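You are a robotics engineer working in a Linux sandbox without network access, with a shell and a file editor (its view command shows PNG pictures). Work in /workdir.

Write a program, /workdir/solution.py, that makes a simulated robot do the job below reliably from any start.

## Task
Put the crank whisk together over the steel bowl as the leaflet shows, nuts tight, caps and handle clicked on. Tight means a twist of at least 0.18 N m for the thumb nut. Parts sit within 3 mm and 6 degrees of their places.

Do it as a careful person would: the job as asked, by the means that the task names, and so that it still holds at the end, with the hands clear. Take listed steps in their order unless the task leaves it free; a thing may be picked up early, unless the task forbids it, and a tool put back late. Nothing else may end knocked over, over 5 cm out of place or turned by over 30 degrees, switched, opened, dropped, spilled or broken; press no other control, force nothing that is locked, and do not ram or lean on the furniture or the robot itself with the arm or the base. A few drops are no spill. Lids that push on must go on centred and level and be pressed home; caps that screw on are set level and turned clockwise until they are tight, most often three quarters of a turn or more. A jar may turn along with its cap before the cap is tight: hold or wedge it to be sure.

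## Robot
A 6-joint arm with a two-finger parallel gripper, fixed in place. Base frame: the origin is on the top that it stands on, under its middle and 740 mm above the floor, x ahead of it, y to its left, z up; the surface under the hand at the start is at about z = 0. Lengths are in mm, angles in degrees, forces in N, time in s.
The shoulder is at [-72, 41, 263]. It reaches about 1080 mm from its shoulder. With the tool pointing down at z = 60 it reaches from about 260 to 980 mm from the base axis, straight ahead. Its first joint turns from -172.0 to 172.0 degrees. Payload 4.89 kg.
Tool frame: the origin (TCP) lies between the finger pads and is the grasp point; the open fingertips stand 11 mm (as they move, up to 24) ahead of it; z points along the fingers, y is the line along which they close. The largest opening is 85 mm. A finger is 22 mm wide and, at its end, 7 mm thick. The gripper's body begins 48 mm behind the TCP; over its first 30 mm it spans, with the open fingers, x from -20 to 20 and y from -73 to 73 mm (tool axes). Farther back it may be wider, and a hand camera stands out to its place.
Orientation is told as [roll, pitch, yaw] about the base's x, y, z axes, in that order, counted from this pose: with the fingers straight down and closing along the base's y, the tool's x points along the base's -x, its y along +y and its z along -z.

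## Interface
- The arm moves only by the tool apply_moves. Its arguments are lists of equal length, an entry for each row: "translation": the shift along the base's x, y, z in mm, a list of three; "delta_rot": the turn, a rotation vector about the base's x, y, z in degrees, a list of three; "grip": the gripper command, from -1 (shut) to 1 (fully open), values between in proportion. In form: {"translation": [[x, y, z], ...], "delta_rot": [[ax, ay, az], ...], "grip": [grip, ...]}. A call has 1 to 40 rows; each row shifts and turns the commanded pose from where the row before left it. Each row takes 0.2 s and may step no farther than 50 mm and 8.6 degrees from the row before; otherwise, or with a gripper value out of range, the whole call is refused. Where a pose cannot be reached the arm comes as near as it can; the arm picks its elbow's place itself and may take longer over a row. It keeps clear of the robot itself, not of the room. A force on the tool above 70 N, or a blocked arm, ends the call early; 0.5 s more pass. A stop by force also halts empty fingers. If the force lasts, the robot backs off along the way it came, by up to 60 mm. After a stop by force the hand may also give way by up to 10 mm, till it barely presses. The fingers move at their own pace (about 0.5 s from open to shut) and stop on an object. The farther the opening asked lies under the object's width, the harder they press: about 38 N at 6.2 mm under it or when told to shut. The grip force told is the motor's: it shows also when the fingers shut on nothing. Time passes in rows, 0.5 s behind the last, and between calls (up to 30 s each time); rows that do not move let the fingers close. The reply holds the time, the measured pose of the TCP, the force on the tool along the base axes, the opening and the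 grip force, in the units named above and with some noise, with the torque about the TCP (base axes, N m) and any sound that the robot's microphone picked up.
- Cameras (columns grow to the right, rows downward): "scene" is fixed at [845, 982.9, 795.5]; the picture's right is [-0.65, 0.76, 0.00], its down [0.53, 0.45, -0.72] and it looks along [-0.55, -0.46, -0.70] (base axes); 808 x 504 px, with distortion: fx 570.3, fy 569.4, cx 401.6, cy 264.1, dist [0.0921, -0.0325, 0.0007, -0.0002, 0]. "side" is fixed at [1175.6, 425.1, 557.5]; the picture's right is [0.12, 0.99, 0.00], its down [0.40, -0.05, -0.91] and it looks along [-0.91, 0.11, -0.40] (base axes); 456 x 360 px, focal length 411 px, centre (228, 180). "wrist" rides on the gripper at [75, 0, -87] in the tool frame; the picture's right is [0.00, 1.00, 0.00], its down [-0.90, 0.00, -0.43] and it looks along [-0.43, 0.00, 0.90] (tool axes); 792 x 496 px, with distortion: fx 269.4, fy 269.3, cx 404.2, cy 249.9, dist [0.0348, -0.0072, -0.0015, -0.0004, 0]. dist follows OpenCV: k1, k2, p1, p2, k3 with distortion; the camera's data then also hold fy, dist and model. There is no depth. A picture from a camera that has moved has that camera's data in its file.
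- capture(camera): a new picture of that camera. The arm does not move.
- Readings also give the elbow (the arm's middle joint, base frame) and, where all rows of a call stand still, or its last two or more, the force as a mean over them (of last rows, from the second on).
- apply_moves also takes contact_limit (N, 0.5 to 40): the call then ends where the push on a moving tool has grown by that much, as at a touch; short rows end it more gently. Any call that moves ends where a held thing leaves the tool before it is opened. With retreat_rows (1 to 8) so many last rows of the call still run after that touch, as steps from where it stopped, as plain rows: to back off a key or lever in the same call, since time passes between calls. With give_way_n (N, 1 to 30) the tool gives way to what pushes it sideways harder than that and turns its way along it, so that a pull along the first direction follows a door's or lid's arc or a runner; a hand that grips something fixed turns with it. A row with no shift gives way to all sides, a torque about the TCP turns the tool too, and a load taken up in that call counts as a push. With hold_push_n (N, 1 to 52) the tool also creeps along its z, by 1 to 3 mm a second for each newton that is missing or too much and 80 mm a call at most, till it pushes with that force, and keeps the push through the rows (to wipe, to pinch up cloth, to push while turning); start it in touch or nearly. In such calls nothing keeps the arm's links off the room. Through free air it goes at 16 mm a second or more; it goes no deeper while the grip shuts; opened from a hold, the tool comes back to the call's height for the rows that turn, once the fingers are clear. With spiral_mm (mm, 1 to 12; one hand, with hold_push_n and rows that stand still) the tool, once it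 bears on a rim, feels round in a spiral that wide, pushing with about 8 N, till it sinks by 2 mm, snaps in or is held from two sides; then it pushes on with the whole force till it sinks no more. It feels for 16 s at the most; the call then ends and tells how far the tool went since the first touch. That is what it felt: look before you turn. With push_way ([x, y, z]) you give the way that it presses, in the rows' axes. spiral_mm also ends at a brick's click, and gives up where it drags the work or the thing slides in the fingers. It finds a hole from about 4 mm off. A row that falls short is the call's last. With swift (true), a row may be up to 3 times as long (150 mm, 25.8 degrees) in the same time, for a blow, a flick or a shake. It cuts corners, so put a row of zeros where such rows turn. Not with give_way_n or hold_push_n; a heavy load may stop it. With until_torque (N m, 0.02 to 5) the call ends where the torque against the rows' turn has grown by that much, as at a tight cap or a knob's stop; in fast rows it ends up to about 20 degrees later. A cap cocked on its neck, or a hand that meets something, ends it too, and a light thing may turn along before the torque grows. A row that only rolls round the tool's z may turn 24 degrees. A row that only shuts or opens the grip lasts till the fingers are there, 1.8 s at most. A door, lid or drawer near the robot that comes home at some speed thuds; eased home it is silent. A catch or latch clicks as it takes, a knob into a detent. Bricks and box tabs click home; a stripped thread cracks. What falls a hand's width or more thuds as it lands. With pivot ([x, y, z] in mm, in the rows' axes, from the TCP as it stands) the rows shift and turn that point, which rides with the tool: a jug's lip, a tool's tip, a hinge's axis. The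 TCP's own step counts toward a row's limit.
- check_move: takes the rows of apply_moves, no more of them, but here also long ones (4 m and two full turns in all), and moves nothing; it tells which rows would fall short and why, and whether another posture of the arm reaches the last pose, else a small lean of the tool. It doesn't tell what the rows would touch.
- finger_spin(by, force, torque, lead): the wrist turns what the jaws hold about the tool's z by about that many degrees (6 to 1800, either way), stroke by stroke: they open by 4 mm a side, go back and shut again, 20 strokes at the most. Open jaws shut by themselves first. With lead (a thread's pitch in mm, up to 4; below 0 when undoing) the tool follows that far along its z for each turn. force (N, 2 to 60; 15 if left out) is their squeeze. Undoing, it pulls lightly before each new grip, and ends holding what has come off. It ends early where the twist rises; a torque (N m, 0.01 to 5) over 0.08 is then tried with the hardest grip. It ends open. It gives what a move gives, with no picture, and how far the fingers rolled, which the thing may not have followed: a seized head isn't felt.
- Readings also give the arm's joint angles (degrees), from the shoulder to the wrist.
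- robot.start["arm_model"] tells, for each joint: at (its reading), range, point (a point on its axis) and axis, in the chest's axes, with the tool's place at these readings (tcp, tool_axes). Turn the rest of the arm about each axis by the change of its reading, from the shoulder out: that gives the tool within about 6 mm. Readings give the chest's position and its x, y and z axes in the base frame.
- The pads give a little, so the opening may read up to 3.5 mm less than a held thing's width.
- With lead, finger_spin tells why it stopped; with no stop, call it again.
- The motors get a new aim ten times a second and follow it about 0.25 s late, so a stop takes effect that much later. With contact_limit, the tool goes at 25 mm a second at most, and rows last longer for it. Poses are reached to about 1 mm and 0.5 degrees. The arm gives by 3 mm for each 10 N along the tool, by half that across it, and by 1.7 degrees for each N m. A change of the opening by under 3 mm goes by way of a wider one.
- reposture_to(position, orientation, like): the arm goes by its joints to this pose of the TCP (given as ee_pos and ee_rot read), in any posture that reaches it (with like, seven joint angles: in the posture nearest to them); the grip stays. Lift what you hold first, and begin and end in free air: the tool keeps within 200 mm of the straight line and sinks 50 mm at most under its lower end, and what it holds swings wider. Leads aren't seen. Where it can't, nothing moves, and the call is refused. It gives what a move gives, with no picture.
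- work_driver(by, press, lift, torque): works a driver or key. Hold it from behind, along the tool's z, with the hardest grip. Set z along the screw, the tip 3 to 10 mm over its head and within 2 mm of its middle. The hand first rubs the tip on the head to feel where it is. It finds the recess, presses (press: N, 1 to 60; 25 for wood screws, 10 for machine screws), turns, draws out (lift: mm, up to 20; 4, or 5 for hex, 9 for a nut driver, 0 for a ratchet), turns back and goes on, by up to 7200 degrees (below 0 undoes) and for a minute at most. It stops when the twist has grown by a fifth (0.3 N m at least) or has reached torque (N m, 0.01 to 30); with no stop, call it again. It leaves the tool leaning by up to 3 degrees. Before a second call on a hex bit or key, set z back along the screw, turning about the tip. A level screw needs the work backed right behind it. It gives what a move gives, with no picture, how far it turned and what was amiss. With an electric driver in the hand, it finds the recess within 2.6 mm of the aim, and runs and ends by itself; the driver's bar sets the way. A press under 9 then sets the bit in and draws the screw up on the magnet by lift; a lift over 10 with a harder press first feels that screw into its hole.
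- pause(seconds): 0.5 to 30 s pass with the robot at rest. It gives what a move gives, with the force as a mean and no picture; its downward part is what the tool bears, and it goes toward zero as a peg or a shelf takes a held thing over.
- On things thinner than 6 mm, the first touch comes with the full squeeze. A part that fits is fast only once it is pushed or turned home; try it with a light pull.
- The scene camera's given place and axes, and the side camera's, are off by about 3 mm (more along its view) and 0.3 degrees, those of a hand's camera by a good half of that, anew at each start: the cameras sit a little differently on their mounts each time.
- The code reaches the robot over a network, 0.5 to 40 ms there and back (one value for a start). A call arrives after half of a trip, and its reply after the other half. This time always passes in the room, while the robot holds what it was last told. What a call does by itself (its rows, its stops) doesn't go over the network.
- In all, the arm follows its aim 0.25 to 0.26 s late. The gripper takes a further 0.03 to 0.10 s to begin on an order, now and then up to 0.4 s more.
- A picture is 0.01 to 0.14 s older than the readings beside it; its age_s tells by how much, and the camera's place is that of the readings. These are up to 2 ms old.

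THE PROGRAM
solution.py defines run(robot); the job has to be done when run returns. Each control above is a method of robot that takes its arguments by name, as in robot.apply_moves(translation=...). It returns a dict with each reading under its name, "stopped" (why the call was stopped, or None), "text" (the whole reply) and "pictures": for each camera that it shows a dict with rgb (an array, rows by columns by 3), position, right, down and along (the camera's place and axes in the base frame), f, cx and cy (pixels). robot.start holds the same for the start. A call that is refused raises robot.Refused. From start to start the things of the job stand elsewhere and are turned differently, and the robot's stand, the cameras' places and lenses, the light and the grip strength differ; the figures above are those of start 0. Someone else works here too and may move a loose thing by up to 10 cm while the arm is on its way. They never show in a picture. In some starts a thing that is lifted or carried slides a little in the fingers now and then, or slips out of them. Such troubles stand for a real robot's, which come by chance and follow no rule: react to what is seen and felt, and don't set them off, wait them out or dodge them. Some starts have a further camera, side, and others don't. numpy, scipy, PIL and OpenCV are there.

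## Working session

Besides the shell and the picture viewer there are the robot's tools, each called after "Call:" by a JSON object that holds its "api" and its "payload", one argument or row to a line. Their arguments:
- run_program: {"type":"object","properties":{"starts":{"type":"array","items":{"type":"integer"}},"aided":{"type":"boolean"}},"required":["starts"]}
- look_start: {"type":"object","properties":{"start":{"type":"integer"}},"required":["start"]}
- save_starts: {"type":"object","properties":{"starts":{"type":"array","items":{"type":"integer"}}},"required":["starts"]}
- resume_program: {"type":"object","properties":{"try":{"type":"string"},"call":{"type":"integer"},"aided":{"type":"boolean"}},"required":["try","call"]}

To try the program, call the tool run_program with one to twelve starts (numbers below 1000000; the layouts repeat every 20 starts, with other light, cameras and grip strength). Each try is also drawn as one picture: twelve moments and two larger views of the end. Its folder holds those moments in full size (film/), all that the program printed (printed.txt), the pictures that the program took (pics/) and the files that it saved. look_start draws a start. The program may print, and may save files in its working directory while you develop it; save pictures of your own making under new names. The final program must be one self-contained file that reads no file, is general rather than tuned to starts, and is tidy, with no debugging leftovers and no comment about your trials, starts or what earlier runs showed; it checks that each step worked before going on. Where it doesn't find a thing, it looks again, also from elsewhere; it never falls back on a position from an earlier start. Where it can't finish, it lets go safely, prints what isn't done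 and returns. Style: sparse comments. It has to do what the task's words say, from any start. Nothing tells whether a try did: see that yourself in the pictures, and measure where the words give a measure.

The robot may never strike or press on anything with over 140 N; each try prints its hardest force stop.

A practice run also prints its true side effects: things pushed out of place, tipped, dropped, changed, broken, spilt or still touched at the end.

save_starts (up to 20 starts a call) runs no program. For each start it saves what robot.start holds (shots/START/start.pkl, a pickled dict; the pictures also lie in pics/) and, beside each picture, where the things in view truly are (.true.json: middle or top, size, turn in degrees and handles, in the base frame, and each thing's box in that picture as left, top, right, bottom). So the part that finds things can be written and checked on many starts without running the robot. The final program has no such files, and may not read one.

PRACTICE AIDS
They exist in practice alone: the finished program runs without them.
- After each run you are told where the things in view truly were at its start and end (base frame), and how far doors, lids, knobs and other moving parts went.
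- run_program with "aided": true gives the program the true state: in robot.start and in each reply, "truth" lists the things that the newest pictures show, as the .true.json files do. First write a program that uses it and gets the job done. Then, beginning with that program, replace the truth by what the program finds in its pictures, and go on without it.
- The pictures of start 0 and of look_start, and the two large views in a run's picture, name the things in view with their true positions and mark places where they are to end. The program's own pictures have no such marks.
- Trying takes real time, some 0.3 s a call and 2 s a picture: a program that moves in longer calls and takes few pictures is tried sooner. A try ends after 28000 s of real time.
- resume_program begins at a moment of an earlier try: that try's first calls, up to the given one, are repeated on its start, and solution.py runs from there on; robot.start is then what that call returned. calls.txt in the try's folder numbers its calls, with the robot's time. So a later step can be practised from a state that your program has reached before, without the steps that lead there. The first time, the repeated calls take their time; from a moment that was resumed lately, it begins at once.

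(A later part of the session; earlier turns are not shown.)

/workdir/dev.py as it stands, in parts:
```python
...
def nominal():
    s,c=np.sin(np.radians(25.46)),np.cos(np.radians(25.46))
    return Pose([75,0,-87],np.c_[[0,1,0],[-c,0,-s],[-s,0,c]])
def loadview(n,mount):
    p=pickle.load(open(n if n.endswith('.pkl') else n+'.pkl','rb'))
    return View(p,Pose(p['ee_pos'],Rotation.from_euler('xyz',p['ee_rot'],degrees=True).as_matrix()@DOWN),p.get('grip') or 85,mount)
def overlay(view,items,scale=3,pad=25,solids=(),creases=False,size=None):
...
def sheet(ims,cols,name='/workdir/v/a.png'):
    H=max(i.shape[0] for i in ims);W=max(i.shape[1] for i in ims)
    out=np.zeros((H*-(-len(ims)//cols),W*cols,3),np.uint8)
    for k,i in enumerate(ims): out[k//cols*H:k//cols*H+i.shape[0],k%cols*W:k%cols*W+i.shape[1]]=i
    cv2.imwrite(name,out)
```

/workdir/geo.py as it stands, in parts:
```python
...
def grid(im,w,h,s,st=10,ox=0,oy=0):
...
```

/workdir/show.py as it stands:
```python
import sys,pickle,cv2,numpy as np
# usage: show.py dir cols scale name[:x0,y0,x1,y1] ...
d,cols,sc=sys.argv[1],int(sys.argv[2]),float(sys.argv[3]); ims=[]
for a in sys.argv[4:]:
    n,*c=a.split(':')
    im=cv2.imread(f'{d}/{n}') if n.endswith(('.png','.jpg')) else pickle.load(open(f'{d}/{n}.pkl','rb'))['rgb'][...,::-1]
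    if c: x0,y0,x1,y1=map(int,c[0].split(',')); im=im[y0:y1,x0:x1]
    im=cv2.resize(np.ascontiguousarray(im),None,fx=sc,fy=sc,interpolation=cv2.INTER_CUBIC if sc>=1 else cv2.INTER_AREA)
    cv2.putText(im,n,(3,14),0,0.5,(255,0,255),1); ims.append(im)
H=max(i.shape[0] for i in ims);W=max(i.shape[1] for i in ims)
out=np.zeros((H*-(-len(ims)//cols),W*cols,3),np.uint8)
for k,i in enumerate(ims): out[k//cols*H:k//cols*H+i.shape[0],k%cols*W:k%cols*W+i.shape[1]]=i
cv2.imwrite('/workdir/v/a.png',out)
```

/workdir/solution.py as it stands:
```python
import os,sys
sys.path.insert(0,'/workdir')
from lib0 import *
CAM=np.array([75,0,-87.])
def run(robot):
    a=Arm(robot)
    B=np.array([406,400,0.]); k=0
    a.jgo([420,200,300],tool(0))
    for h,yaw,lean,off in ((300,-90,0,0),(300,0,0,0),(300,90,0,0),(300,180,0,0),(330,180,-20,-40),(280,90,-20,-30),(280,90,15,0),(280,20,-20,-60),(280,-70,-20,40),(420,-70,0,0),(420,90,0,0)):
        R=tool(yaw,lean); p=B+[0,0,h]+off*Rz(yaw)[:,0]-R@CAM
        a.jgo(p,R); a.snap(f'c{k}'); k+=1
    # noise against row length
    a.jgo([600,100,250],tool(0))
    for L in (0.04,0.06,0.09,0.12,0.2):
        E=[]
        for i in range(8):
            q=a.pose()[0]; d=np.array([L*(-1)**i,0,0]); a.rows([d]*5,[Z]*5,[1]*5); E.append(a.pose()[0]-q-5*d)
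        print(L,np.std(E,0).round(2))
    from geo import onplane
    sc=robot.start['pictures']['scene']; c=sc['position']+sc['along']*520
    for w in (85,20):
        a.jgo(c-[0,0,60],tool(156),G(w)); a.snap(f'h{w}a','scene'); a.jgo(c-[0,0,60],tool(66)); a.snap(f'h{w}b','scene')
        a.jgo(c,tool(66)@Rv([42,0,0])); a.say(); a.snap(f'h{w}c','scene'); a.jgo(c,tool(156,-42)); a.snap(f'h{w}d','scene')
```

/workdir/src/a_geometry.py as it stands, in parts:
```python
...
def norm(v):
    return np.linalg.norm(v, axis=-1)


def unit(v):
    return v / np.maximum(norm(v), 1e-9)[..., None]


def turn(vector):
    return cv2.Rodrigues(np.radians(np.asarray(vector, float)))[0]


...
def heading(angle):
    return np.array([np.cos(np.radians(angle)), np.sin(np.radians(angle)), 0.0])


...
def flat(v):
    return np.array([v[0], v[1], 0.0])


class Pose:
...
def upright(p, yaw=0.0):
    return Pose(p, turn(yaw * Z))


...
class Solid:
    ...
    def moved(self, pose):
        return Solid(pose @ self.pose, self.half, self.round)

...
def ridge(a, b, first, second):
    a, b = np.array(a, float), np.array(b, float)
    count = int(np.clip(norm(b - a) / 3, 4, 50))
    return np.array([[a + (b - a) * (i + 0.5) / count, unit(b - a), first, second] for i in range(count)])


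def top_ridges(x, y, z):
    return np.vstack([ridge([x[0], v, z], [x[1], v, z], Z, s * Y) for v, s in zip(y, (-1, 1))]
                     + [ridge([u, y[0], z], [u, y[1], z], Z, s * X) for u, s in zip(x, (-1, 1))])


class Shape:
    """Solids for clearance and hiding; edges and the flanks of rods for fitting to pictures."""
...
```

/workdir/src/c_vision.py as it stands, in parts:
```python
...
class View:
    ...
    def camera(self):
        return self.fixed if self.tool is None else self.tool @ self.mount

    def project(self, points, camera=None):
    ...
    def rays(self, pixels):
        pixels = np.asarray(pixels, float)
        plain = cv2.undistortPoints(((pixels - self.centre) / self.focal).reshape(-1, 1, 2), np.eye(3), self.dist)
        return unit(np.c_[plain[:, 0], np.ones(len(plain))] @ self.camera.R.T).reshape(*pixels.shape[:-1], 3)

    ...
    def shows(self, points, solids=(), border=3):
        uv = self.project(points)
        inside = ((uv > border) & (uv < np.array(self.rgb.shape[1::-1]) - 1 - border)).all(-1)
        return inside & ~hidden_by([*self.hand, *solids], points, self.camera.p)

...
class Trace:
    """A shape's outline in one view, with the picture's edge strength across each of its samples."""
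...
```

```bash
cd /workdir; cat runs/009_start1/solution.py; cut -c1-260 runs/009_start1/printed.txt | head -70; cat cal.py | head -60
```

```text
import os,sys
sys.path.insert(0,'/workdir')
from lib0 import *
def run(robot):
    a=Arm(robot)
    S=np.array([381,289.6,0.]); u=Rz(4)[:,0]; v=Rz(4)[:,1]
    def at(p,R,w=None,**k): a.over(p,R,w,**k); a.fine(p,R)
    c=np.array([129,258,0.]); d=Rz(110)[:,0]
    at(c+d*50+[0,0,30],tool(20),35); a.grip(0); a.say('ring')
    at(S+v*50+[0,0,57],tool(4)); a.touch(30,4,1); a.say('ring down'); a.push(8,spiral_mm=3); a.say('spiral')
    a.grip(25); a.by([0,0,100]); a.snap('ring4'); a.tr('ring')
    c=np.array([-3,488,0.]); d=Rz(-60)[:,0]; L=Rv([-12,0,0])
    at(c+d*98.5+[0,0,103],tool(30)@L,40); a.say('pre'); a.grip(0); a.say('bowl'); a.snap('bowl1')
    a.by([0,0,20],step=4,hold=3); a.say('lifted'); a.snap('bowl2'); a.tr('steel')
    at(S-v*98.5+[0,0,140],tool(4)@L,safe=290); a.say('carry'); a.snap('bowl3'); a.tr('steel'); a.touch(35,5,1); a.say('bowl down'); a.tr('steel')
    a.grip(30); a.by([0,-10,100]); a.snap('bowl4'); a.tr('steel')
    for k,(c,sg) in enumerate((([650,277,0.],1),([657,331,0.],-1))):
        at(np.array(c)+[0,0,44],tool(90),40); a.grip(0); a.say('spacer')
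        at(S+u*128*sg+[0,0,44+161],tool(94)); a.push(8,spiral_mm=4); a.say('spiral')
        a.grip(30); a.by([0,0,100]); a.tr('spacer')
    B=np.array([405.5,415.8,0.])
    at(B+[0,0,100],tool(90),62); a.snap('br0'); a.touch(72.5,4,3); a.fine(B+[0,0,27]); a.say('pre'); a.snap('br1'); a.grip(0); a.say('bridge'); a.snap('br2')
    at(S+[0,0,27+162],tool(94),safe=260); a.say('carry'); a.snap('br3'); a.tr('bridge'); a.touch(40,5,1); a.say('br down'); a.snap('br4')
    a.push(8,spiral_mm=3); a.say('spiral'); a.tr('bridge')
    a.grip(62); a.by([0,0,100]); a.tr('bridge'); a.snap('br5')
   fine [0.9, 0.9, 1.0, 0.6, 0.5, 0.5]
ring [111.3, 304.9, 30.1] [0.1, -0.1, 19.8] F [-0.2, -0.3, 1.4] T [-0.1, -0.06, 0.01] w 11.2 29.1 t 16.0 mean force: [0.2, 0.06, 0.48]
   fine [0.8, 0.9, 1.3, 1.0, 0.9, 1.0]
ring down [378.5, 338.6, 49.5] [0.1, 0.0, 3.8] F [-0.2, -1.2, 0.7] T [0.05, -0.01, -0.02] w 10.8 29.4 t 31.8 stopped in row 9: the force on the tool changed by as much as was asked; the commanded pose now lies on the row's line, as far along as the tool got
spiral [376.4, 340.5, 49.4] [-0.6, -0.1, 4.2] F [0.8, -0.4, 1.0] T [0.0, 0.0, 0.04] w 10.8 29.0 t 37.0 mean force: [-0.12, -0.89, 7.49] the tool went since the first touch: [-2.3, 1.8, 0.0] stopped in row 5: it sank and bears again, or is held from two sides; 
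   TRUTH [([380.0, 291.0, 24.0], -30.0, 0)]
   fine [0.7, 0.8, 0.6, 1.0, 0.7, 0.5]
pre [45.3, 403.1, 103.3] [11.8, -0.2, 30.3] F [0.1, -0.2, -0.1] T [-0.01, -0.02, 0.03] w 39.9 0.1 t 51.8
bowl [45.3, 402.9, 102.9] [11.5, -0.1, 30.4] F [0.1, -1.2, -0.4] T [-0.17, -0.07, 0.0] w 4.2 25.9 t 52.7 mean force: [-0.06, -0.3, 0.09]
lifted [46.6, 403.0, 122.9] [11.4, -0.2, 30.3] F [-0.7, -0.3, -3.2] T [-0.24, -0.16, 0.01] w 4.2 26.1 t 54.9 mean force: [0.13, 0.05, -2.61]
   TRUTH [([-1.0, 489.0, 72.0], -83.0, 0)]
   fine [0.9, 0.8, 1.0, 0.7, 0.6, 0.7]
carry [388.2, 191.0, 140.8] [12.1, -0.1, 3.9] F [0.2, -0.6, -3.1] T [-0.23, 0.0, 0.0] w 4.2 26.3 t 69.4
   TRUTH [([384.0, 289.0, 91.0], -110.0, 1)]
bowl down [386.9, 192.1, 127.6] [12.2, -0.1, 4.0] F [-0.5, -0.4, -2.2] T [-0.2, 0.01, 0.04] w 4.2 26.4 t 73.3 stopped in row 16: the force on the tool changed by as much as was asked; the commanded pose now lies on the row's line, as far along as the tool got
   TRUTH [([383.0, 291.0, 78.0], -110.0, 2)]
   TRUTH [([381.0, 290.0, 70.0], -110.0, 0)]
   fine [1.3, 0.7, 0.7, 0.9, 0.6, 0.2]
spacer [650.0, 277.0, 43.8] [0.1, 0.2, 89.9] F [-0.5, 0.1, 0.6] T [0.02, 0.02, 0.02] w 20.0 28.9 t 88.5 mean force: [-0.17, -0.14, 0.06]
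   fine [0.4, 0.4, 0.3, 0.2, 0.2, 0.7]
spiral [507.9, 298.1, 136.6] [-0.5, 0.2, 94.0] F [1.2, 0.3, 0.6] T [0.0, 0.02, 0.0] w 20.0 29.2 t 108.7 mean force: [-0.83, -0.07, 3.23] the tool went since the first touch: [-1.4, 0.3, -0.1] stopped in row 5: it sank and bears again, or is held from two sides
   TRUTH [([508.0, 298.0, 113.0], 163.0, 0), ([657.0, 331.0, 20.0], -90.0, 0)]
   fine [0.9, 1.0, 1.0, 0.7, 0.9, 0.3]
spacer [657.1, 331.1, 43.9] [0.1, 0.1, 89.8] F [0.1, 0.0, 0.1] T [-0.01, 0.01, -0.03] w 22.1 29.2 t 122.5 mean force: [-0.02, 0.23, 0.09]
   fine [0.8, 0.5, 0.4, 0.4, 0.4, 0.7]
spiral [253.1, 281.5, 136.0] [0.1, 0.0, 94.4] F [-0.3, -0.1, 0.8] T [0.03, -0.04, 0.02] w 21.4 29.0 t 143.3 mean force: [-0.15, 0.03, 1.55] the tool went since the first touch: [-0.1, 0.8, -52.2] stopped in row 5: it sank and bears again, or is held from two s
   TRUTH [([508.0, 298.0, 113.0], 163.0, 0), ([253.0, 281.0, 113.0], -98.0, 0)]
   fine [0.9, 0.4, 0.6, 0.9, 0.7, 0.8]
   fine [0.8, 1.1, 0.9, 0.7, 1.1, 1.1]
pre [405.1, 416.4, 27.2] [0.2, 0.0, 89.9] F [-0.1, 0.4, -1.2] T [-0.04, -0.01, -0.01] w 62.3 0.0 t 166.7
bridge [405.2, 416.0, 27.2] [0.1, 0.0, 89.9] F [0.1, -0.6, 1.1] T [0.24, 0.04, -0.03] w 41.3 29.3 t 168.2 mean force: [0.06, -0.24, 0.65]
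   fine [1.0, 0.7, 0.7, 0.5, 0.7, 0.5]
carry [381.5, 289.8, 189.6] [0.1, 0.1, 94.2] F [0.3, 0.0, -1.4] T [0.03, -0.01, 0.01] w 41.3 28.5 t 179.9
   TRUTH [([379.0, 316.0, 199.0], 4.0, 0)]
br down [381.9, 289.6, 180.5] [0.6, -0.1, 94.3] F [-0.3, -0.1, -2.0] T [-0.01, 0.0, 0.01] w 41.3 28.5 t 183.3 stopped in row 14: the force on the tool changed by as much as was asked; the commanded pose now lies on the row's line, as far along as the tool got
spiral [382.4, 288.7, 172.4] [2.6, -0.3, 94.5] F [-0.9, 0.3, -1.6] T [-0.01, 0.02, 0.07] w 41.3 28.7 t 186.5 mean force: [0.77, -0.13, 3.35] the tool went since the first touch: [0.5, -0.6, -6.8] stopped in row 5: it sank and bears again, or is held from two s
   TRUTH [([382.0, 315.0, 183.0], 4.0, 5)]
   TRUTH [([382.0, 318.0, 180.0], 4.0, 8)]
from geo import *
from scipy.optimize import least_squares
P=[load(f'runs/004_start1/cal{i}') for i in range(8)]
sift=cv2.SIFT_create(3000,contrastThreshold=0.01)
F=[]
for p in P:
    m=np.full(p['rgb'].shape[:2],255,np.uint8); m[285:]=0
    F.append(sift.detectAndCompute(cv2.cvtColor(p['rgb'],cv2.COLOR_RGB2GRAY),m))
M=[]
for i in range(8):
    for j in range(i):
        ms=cv2.BFMatcher(crossCheck=True).match(F[i][1],F[j][1])
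        a=np.array([F[i][0][m.queryIdx].pt for m in ms]); b=np.array([F[j][0][m.trainIdx].pt for m in ms])
        ok=np.linalg.norm(onplane(P[i],a)-onplane(P[j],b),axis=1)<5
        M.append((i,j,a[ok],b[ok]))
print([len(m[2]) for m in M])
CR=np.array([[0,1,0],[-0.9028,0,-0.4301],[-0.4301,0,0.9028]])
def cams(x,mode):
    out=[]
    for p in P:
        R=Rot.from_euler('xyz',p['ee_rot'],degrees=True).as_matrix()@R0
        d=Rot.from_rotvec(x[3:6],degrees=True).as_matrix()
        if mode==0: pos=p['ee_pos']+R@([75,0,-87]+x[:3]); A=CR@d.T@R.T
        else: pos=p['position']+R@x[:3]; A=d@cam_R(p)@Rot.from_rotvec(x[9:12],degrees=True).as_matrix()
        out.append(dict(p,position=pos,right=A[0],down=A[1],along=A[2],f=p['f']*(1+x[7]/100),fy=p['fy']*(1+x[7]/100)))
    return out
for mode in (0,1):
    def res(x):
        C=cams(x,mode); return np.r_[np.concatenate([(onplane(C[i],a,x[6])-onplane(C[j],b,x[6]))[:,:2].ravel() for i,j,a,b in M]),x*0.01]
    s=least_squares(res,np.zeros(12),loss='cauchy',f_scale=.5); print(mode,s.x.round(2),np.median(abs(s.fun)),np.median(abs(res(np.zeros(12)))))
    C=cams(s.x,mode); print(np.array([np.median((onplane(C[i],a,s.x[6])-onplane(C[j],b,s.x[6]))[:,:2],axis=0) for i,j,a,b in M]).std(0))
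```

```bash
cd /workdir; ls runs/004_start1 runs/003_start1; python3 show.py runs/004_start1 2 1 s_post s_crank s_rack cal0 2>&1 | tail -1
```

```text
runs/003_start1:
bowl.pkl
bridge.pkl
bridge2.pkl
calls.txt
cap.pkl
crank.pkl
crank2.pkl
film
film.png
gear.pkl
gear2.pkl
handle.pkl
nut.pkl
pics
post.pkl
printed.txt
rack.pkl
ring.pkl
solution.py
stand.pkl
stand2.pkl
whisk.pkl
whisk2.pkl
whisk3.pkl

runs/004_start1:
cal0.pkl
cal1.pkl
cal2.pkl
cal3.pkl
cal4.pkl
cal5.pkl
cal6.pkl
cal7.pkl
calls.txt
film
film.png
pics
printed.txt
s_bowl.pkl
s_crank.pkl
s_handle.pkl
s_post.pkl
s_rack.pkl
s_small.pkl
solution.py
```

View /workdir/v/a.png

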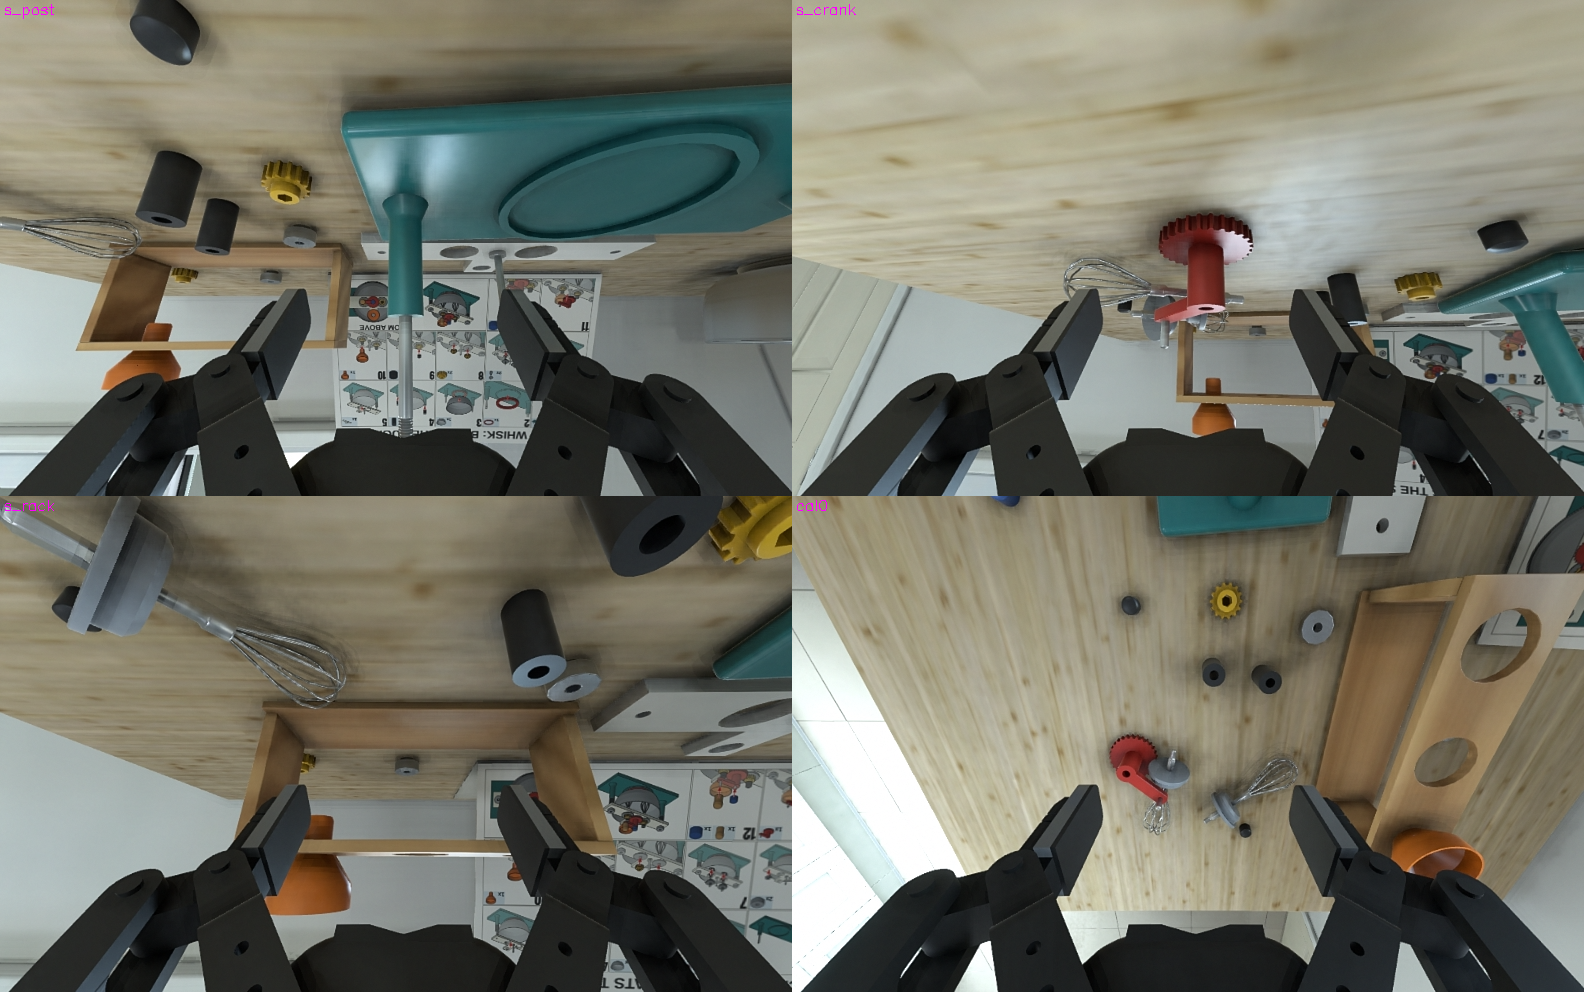

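```bash
cd /workdir; cat >> dev.py <<'E'
def mount1():
    return Pose([74.05,0.19,-87.74],turn([0.03,-0.03,-0.15])@nominal().R)
def pview(view,o,u,v,w,h,s,st=10):
    o,u,v=map(lambda a:np.asarray(a,float),(o,u,v))
    A,B=np.meshgrid((np.arange(int(w*s))+.5)/s-w/2,h/2-(np.arange(int(h*s))+.5)/s)
    uv=view.project(o+A[...,None]*u+B[...,None]*v).astype(np.float32)
    im=cv2.remap(view.rgb,uv[...,0],uv[...,1],cv2.INTER_CUBIC)[...,::-1].copy()
    import geo
    return geo.grid(im,w,h,s,st)
def tri(views,uvs):
    A=np.zeros((3,3)); b=np.zeros(3)
    for v,uv in zip(views,uvs):
        d=v.rays(np.array([uv],float))[0]; M=np.eye(3)-np.outer(d,d); A+=M; b+=M@v.camera.p
    return np.linalg.solve(A,b)
E
cat > t3.py <<'E'
from dev import *
m=mount1()
V={n:loadview('runs/004_start1/'+n,m) for n in ['s_crank','s_post','s_rack']+[f'cal{i}' for i in range(8)]}
for n,v in V.items(): print(n,v.camera.p)
v=V['s_crank']
# crank: centre 767,193 yaw 47 size 84x55
u=heading(47); c=np.array([767,193,0.])-u*(42-27.5)
print(c)
d=unit(flat(c-v.camera.p)); side=np.cross(d,Z)
ims=[pview(v,c+30*Z,side,Z,130,90,6),pview(v,c+30*Z,u,Z,130,90,6)]
ims+=[pview(V[n],c+48*Z,u,np.cross(Z,u),130,90,6) for n in ('cal0','cal1')]
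sheet(ims,2)
E
python3 t3.py
```

```text
s_crank [735.7   31.8   78.61]
s_post [509.82 131.31 110.48]
s_rack [718.11 232.41 121.92]
cal0 [600.3  260.62 300.61]
cal1 [600.02 260.7  300.87]
cal2 [599.26 259.27 301.02]
cal3 [600.85 261.56 300.8 ]
cal4 [600.64 260.37 300.18]
cal5 [598.49 259.86 300.08]
cal6 [480.48 259.45 280.99]
cal7 [599.99 141.51 281.12]
[757.11 182.4    0.  ]
```

View /workdir/v/a.png

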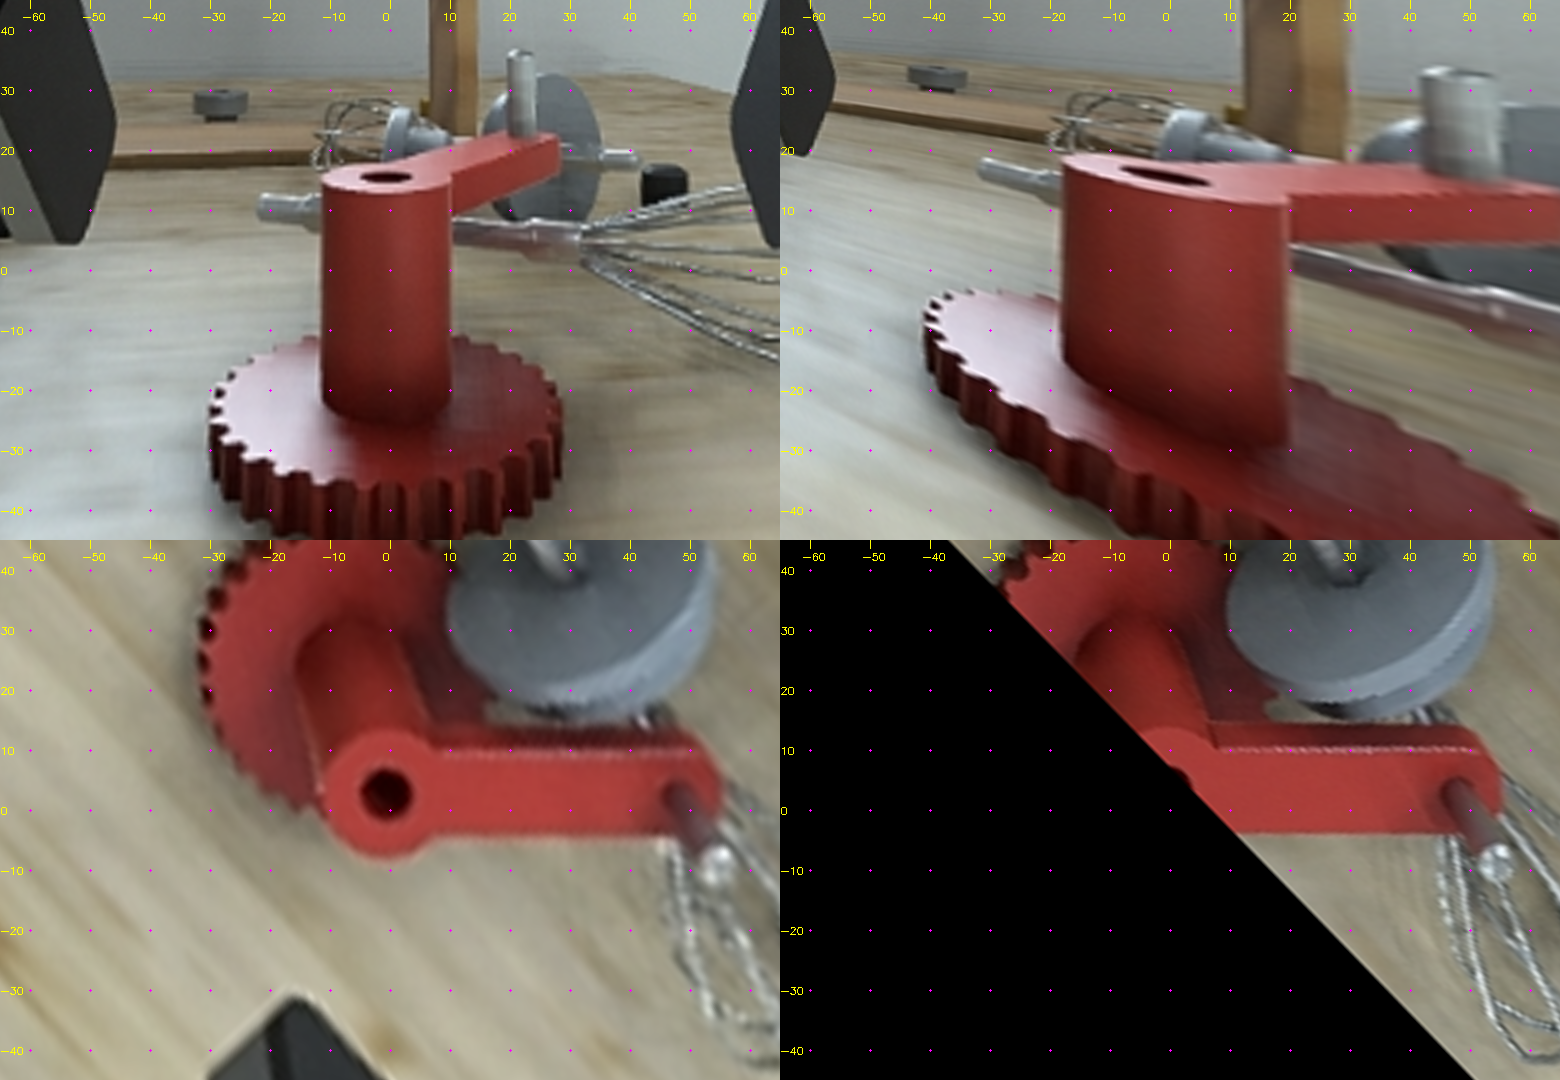

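```bash
cd /workdir; cat > t3.py <<'E'
from dev import *
m=mount1()
V={n:loadview('runs/004_start1/'+n,m) for n in ['s_crank','s_post','s_rack']+[f'cal{i}' for i in range(8)]}
c=np.array([690,450,0.])
ims=[pview(V[n],c+z*Z,X,Y,300,130,2.6,20) for n,z in (('cal0',112),('cal7',112),('cal0',8),('cal6',112))]
ims+=[pview(V['s_rack'],np.array([690,420,60.]),X,Z,300,130,2.6,20)]
S=np.array([381,289.6,0]);u=heading(4)
ims+=[pview(V['s_post'],S+128*u+80*Z,Z,u,200,80,3.9,10)]
sheet(ims,2)
E
python3 t3.py
```

```text
(no output)
```

View /workdir/v/a.png

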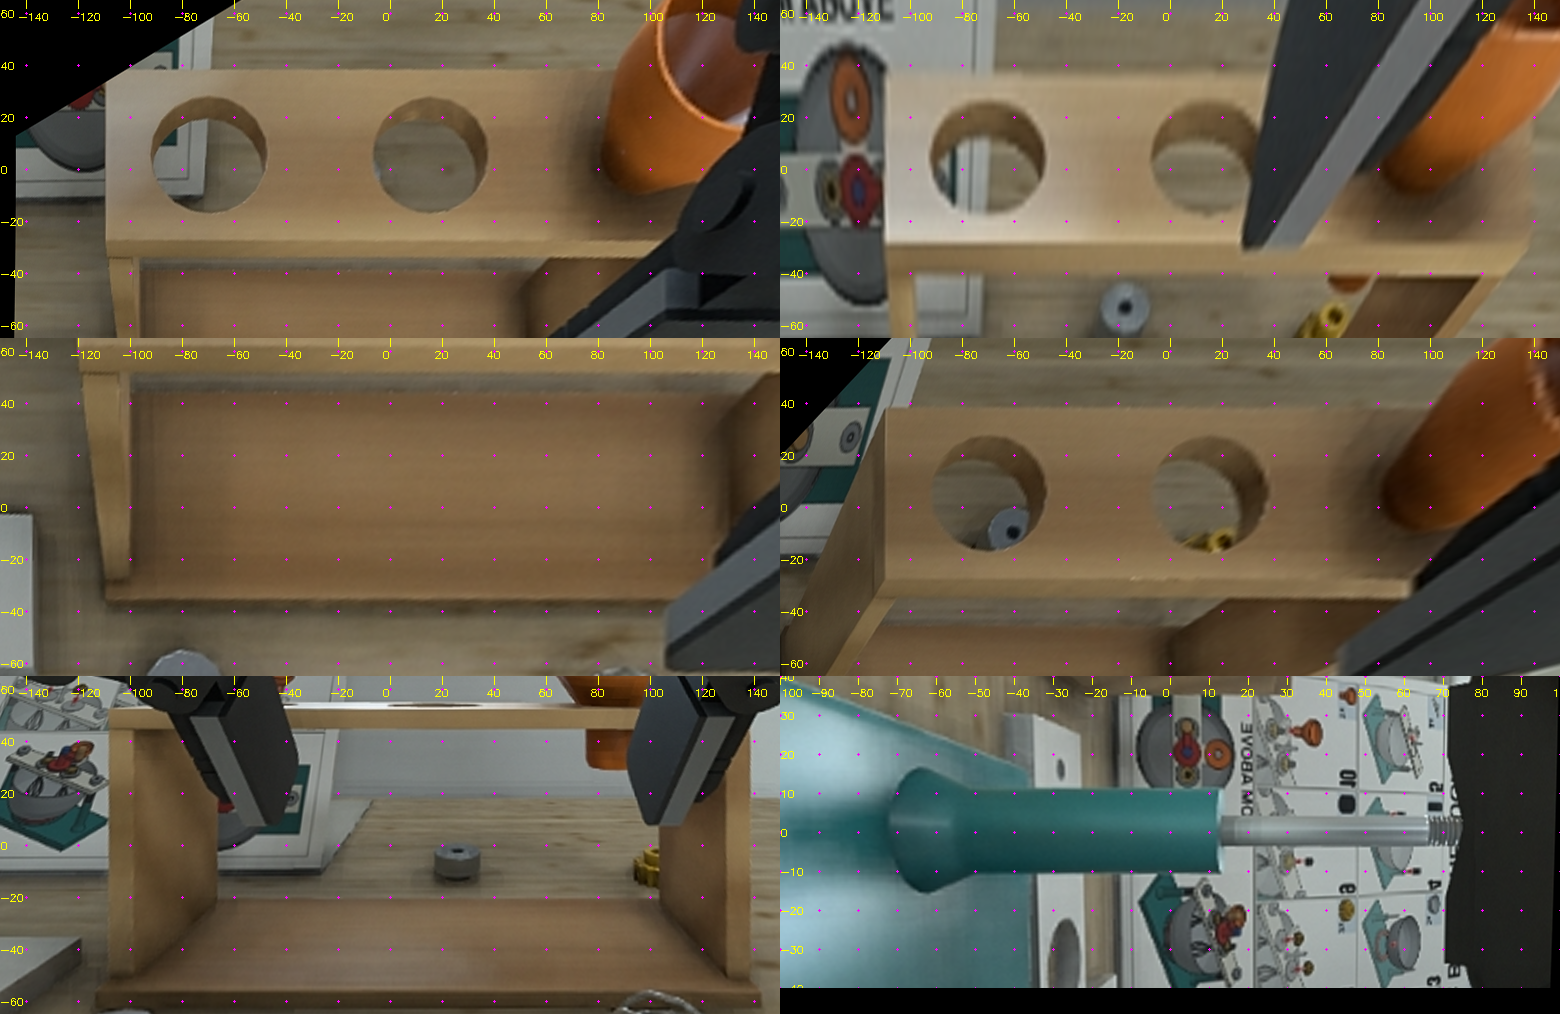

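```bash
cd /workdir
cat > t3.py <<'E'
from dev import *
m=mount1()
V={n:loadview('runs/004_start1/'+n,m) for n in ['s_crank','s_post','s_rack','s_small','s_handle','s_bowl']+[f'cal{i}' for i in range(8)]}
def side(n,c,w,h,s,z):
    v=V[n]; c=np.array([*c,0.]); d=unit(flat(c-v.camera.p)); print(n,v.camera.p,c); return pview(v,c+z*Z,np.cross(d,Z),Z,w,h,s,5 if s>6 else 20)
ims=[side('s_small',(610,376),50,50,8,10),side('s_small',(588,288),50,50,8,10),side('s_small',(592,197),50,50,8,10),side('s_handle',(506,104),50,50,8,10),side('s_handle',(440,154),50,50,8,20),
 side('s_post',(785,455),100,100,4,115),side('s_rack',(785,455),100,100,4,115),side('s_rack',(715,542),50,50,8,10),side('s_bowl',(-3,488),250,250,1.6,60),side('s_bowl',(129,258),130,130,3,10),side('s_rack',(657,331),50,50,8,20),side('s_rack',(610,376),50,50,8,10)]
sheet(ims,4)
E
python3 t3.py
```

```text
s_small [641.75 120.78  83.6 ] [610. 376.   0.]
s_small [641.75 120.78  83.6 ] [588. 288.   0.]
s_small [641.75 120.78  83.6 ] [592. 197.   0.]
s_handle [440.03  17.11  79.11] [506. 104.   0.]
s_handle [440.03  17.11  79.11] [440. 154.   0.]
s_post [509.82 131.31 110.48] [785. 455.   0.]
s_rack [718.11 232.41 121.92] [785. 455.   0.]
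s_rack [718.11 232.41 121.92] [715. 542.   0.]
s_bowl [159.12 281.61 268.18] [ -3. 488.   0.]
s_bowl [159.12 281.61 268.18] [129. 258.   0.]
s_rack [718.11 232.41 121.92] [657. 331.   0.]
s_rack [718.11 232.41 121.92] [610. 376.   0.]
```

View /workdir/v/a.png

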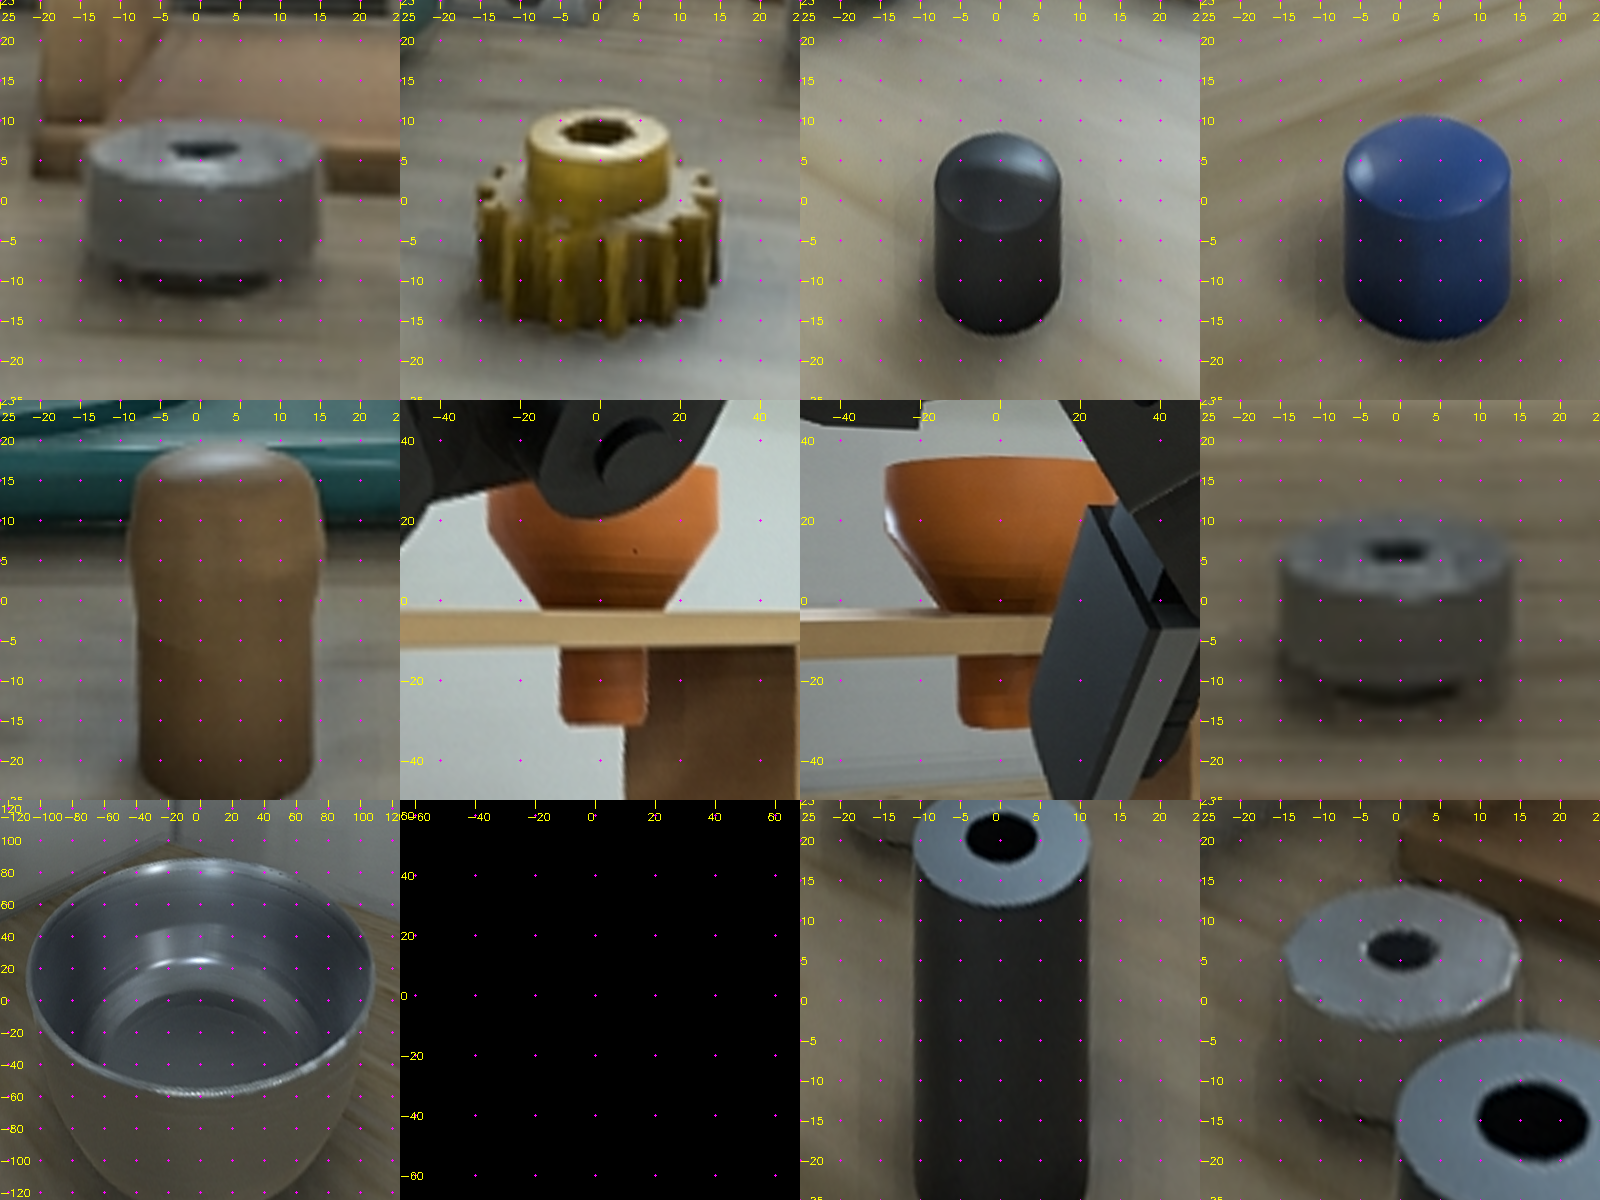

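```bash
cd /workdir; cat > src/b_parts.py <<'E'


# ---------------------------------------------------------------- the parts and the hand

POST, SPINDLE, TAB, CRANK_ARM = 128.0, 42.0, 64.0, 50.0


def turned(*sections, hole=0.0):
    """A round part from its sections: radius, bottom, top."""
    rods = [rod(*section) for section in sections]
    edges = [rim(r, z, face) for r, low, high in sections for z, face in ((low, -1), (high, 1))]
    if hole:
        edges.append(rim(hole, sections[-1][2], hole=True))
    return Shape(rods, edges, rods)


def both(make):
    return [item for side in (-1, 1) for item in make(side)]


STAND_RODS = both(lambda s: [rod(11, 30, 93, s * POST), rod(4, 93, 158, s * POST)])
CRANK_RODS = [rod(10.6, 10, 45), rod(3, 45, 63, CRANK_ARM)]
RACK_ENDS = both(lambda s: [box((s * 119 - 5, s * 119 + 5), (-33, 33), (8, 104))])
SHAPES = {
    "stand": Shape(
        [box((-155, 155), (-70, 70), (0, 18)), rod(63, 18, 23), *both(lambda s: [rod(15, 18, 30, s * POST)]), *STAND_RODS],
        [top_ridges((-154.5, 154.5), (-69.5, 69.5), 16.5), *both(lambda s: [rim(11, 93, x=s * POST)])], STAND_RODS),
    "ring": Shape([rod(56, 0, 11)], [rim(56, 11), rim(56, 0, -1), rim(44, 11, hole=True)], [rod(56, 0, 11)]),
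    "bowl": Shape([rod(44, 0, 12), rod(75, 12, 30), rod(88, 30, 55), rod(99.5, 55, 103)], [rim(99.5, 102.5)],
                  cover=[rod(62, 12, 30), rod(80, 30, 55), rod(88, 55, 80), rod(94, 80, 102)]),
    "spacer": turned((11, 0, 40), hole=4.5),
    "bridge": Shape(
        [box((-147, 147), (-29, 29), (0, 12)), box((-20, 20), (29, 84), (0, 12)), rod(9, 12, 16), rod(4, 16, 73)],
        [top_ridges((-147, 147), (-29, 29), 12), top_ridges((-20, 20), (28, 84), 12), rim(11.5, 12, y=TAB, hole=True),
         *both(lambda s: [rim(5, 12, x=s * POST, hole=True), rim(21.25, 12, x=s * SPINDLE, hole=True)])]),
    "nut": turned((14.7, 4, 16), hole=4.4),
    "whisk": Shape([rod(17.5, -99, -72), rod(11, -72, -55), rod(4.5, -55, -12), rod(20.5, -12, 0), rod(25, 0, 4), rod(4, 4, 32)],
                   [rim(25, 0, -1), rim(25, 4), rim(20.5, -8, -1), rim(18, -12, -1)],
                   [rod(25, 0, 4), rod(20.5, -8, 0), rod(3, -28, -12), rod(4.5, -39, -28), rod(3.7, 4, 22), rod(3, 22, 32)],
                   [rod(4.5, -39, -12), rod(18, -12, -8), rod(20.5, -8, 0), rod(25, 0, 4), rod(3, 4, 32)]),
    "gear": turned((14.3, 0, 10), (9, 10, 18), hole=4.1),
    "cap": turned((8, 0, 13)),
    "funnel": Shape([rod(11, 0, 26), rod(21, 26, 38), rod(29, 38, 63)], [rim(29, 63), rim(10.5, 0, -1)],
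                    [rod(29, 52, 63), rod(10.8, 2, 22)], [rod(10.5, 0, 28), rod(14, 28, 38), rod(20, 38, 51), rod(29, 51, 63)]),
    "crank": Shape([rod(29, 0, 10), box((0, 56.5), (-7, 7), (37, 45)), *CRANK_RODS],
                   [rim(29, 10), rim(29, 0, -1), rim(10.6, 45), rim(4.5, 45, hole=True),
                    *both(lambda s: [ridge([10, 7 * s, 45], [50, 7 * s, 45], Z, s * Y),
                                     ridge([10, 7 * s, 37], [50, 7 * s, 37], -Z, s * Y)])], CRANK_RODS),
    "handle": turned((11, 0, 19), (11.7, 19, 33.5)),
    "blue cap": turned((10.5, 0, 15)),
    "rack": Shape([box((-124, 124), (-33, 33), (104, 112)), box((-124, 124), (-40, 40), (0, 8)), *RACK_ENDS],
                  [top_ridges((-124, 124), (-33, 33), 112), top_ridges((-124, 124), (-40, 40), 8),
                   rim(22, 112, x=-85, hole=True), rim(22, 112, hole=True)]),
}


def tip_ahead(width):
    return np.sqrt(57.15 ** 2 - (width / 2 - 6) ** 2) - 32.85


def hand_solids(width):
    tip, half = tip_ahead(width), width / 2
    solids = [box((-20, 20), (-73, 73), (-78, -48))]
    for s in (-1, 1):
        solids += [box((-11, 11), sorted((s * half, s * (half + 9))), (tip - 38, tip)),
                   box((-19, 19), sorted((s * half, s * (half + 30))), (-48, tip - 30))]
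    return solids
E
cat > t3.py <<'E'
from dev import *
m=mount1()
V={n:loadview('runs/004_start1/'+n,m) for n in ['s_crank','s_post','s_rack','s_small','s_handle','s_bowl']+[f'cal{i}' for i in range(8)]}
P=[('stand',upright([381,289.6,0],4),SLIDE_TURN),('ring',upright([129,258,0]),SLIDE),('bowl',upright([-3,488,0]),SLIDE),('spacer',upright([650,277,0]),SLIDE),('spacer',upright([657,331,0]),SLIDE),
('nut',upright([610,376,0]),SLIDE),('nut',upright([715,542,0]),SLIDE),('gear',upright([588,288,0]),SLIDE),('gear',upright([839,535,0]),SLIDE),('cap',upright([592,197,0]),SLIDE),('cap',upright([874,329,0]),SLIDE),
('funnel',upright([785,455,84]),SHIFT),('crank',upright([755,184,0],47),SLIDE_TURN),('handle',upright([443,154,0]),SLIDE),('blue cap',upright([509,106,0]),SLIDE),('rack',upright([705,456,0]),SLIDE_TURN)]
for c,y in (([801,324,22],-142),([798,219,22],-115)):
    pass
ims=[]
for i,(k,p,w) in enumerate(P):
    sol=[s.moved(q) for j,(kk,q,_) in enumerate(P) if j!=i for s in SHAPES[kk].cover]
    vs=[v for v in V.values() if v.shows(p.p+10*Z)]
    q,mt=fit(SHAPES[k],p,vs,w,sol,search=4)
    each=[fit(SHAPES[k],q,[v],w if w is not SHIFT else SLIDE,sol) for v in vs]
    print(k,q.p,round(q.yaw,2),round(mt,2),len(vs),'per view',np.array([norm(e[0].p-q.p) for e in each]),np.array([e[1] for e in each]))
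    best=min(vs,key=lambda v:norm(v.camera.p-p.p)+300*(1-Trace(v,SHAPES[k],q,sol,2).share))
    ims.append(overlay(best,[(SHAPES[k],q)],solids=sol,size=330,pad=8))
sheet(ims,4)
E
python3 t3.py
```

```text
stand [381.17 289.12   0.  ] 3.89 0.79 7 per view [0.34 2.12 0.82 0.72 0.49 0.07 0.36] [0.82 0.93 0.84 0.84 0.84 0.86 0.73]
ring [128.82 257.81   0.  ] 0.0 0.95 1 per view [0.] [0.95]
bowl [ -4.27 487.91   0.  ] 0.0 0.79 3 per view [0.   0.51 3.18] [0.   0.85 0.65]
spacer [650.18 276.81   0.  ] 0.0 0.86 12 per view [0.42 0.94 1.06 0.36 0.31 0.21 0.28 0.19 0.17 0.25 0.07 0.22] [0.98 0.98 0.98 0.97 0.86 0.89 0.8  0.8  0.81 0.83 0.97 0.97]
spacer [657.27 331.13   0.  ] 0.0 0.84 12 per view [1.05 0.47 2.04 1.01 0.39 0.15 0.14 0.22 0.09 0.14 0.21 0.27] [0.98 0.96 0.82 0.99 0.82 0.82 0.83 0.82 0.84 0.8  0.95 0.97]
nut [610.37 376.39   0.  ] 0.0 0.72 11 per view [4.85 1.6  0.97 2.09 0.32 0.11 0.2  0.22 0.27 0.33 0.49] [0.89 0.86 0.77 0.7  0.75 0.8  0.71 0.8  0.75 0.71 0.77]
nut [714.85 543.38   0.  ] 0.0 0.69 10 per view [1.88 0.81 0.5  3.32 0.   0.   0.   0.   0.   0.73] [0.69 0.81 0.77 0.81 0.   0.   0.   0.   0.   0.71]
gear [587.65 287.97   0.  ] 0.0 0.66 13 per view [1.31 0.41 0.36 0.4  0.2  0.54 0.28 0.28 0.26 0.07 0.26 0.43 0.31] [0.75 0.64 0.72 0.73 0.76 0.61 0.67 0.69 0.68 0.59 0.64 0.64 0.67]
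gear [838.71 533.69   0.  ] 0.0 0.7 5 per view [0.   3.38 1.63 0.   0.14] [0.   0.75 0.84 0.   0.78]
cap [591.52 197.3    0.  ] 0.0 0.85 12 per view [1.13 0.56 0.33 0.35 0.55 0.35 0.25 0.25 0.04 0.08 0.18 0.45] [0.73 0.86 0.93 0.9  0.96 0.96 0.97 0.96 0.96 0.98 0.97 0.96]
cap [872.83 329.31   0.  ] 0.0 0.75 11 per view [ 2.09  0.28 10.62  7.14  0.54  0.44  0.13  0.22  0.15  0.36  0.91] [0.73 0.52 0.1  0.63 0.99 0.98 0.98 0.99 0.94 0.99 0.86]
funnel [785.06 455.09  84.25] 0.0 0.9 4 per view [2.17 2.21 0.   0.88] [0.94 0.86 0.   0.84]
crank [756.8  182.96   0.  ] 46.56 0.58 8 per view [1.68 0.48 0.6  0.56 0.11 0.48 0.39 0.46] [0.61 0.53 0.72 0.51 0.56 0.67 0.62 0.78]
handle [443.13 154.54   0.  ] 0.0 0.7 3 per view [0.07 0.36 0.3 ] [0.59 0.75 0.75]
blue cap [509.04 102.51   0.  ] 0.0 0.85 3 per view [0.43 0.42 0.27] [0.8  0.97 0.97]
rack [704.82 454.64   0.  ] -0.19 0.68 10 per view [6.42 5.54 3.8  0.64 0.17 0.85 1.02 0.36 0.62 2.24] [0.4  0.82 0.69 0.65 0.69 0.78 0.82 0.69 0.66 0.87]
```

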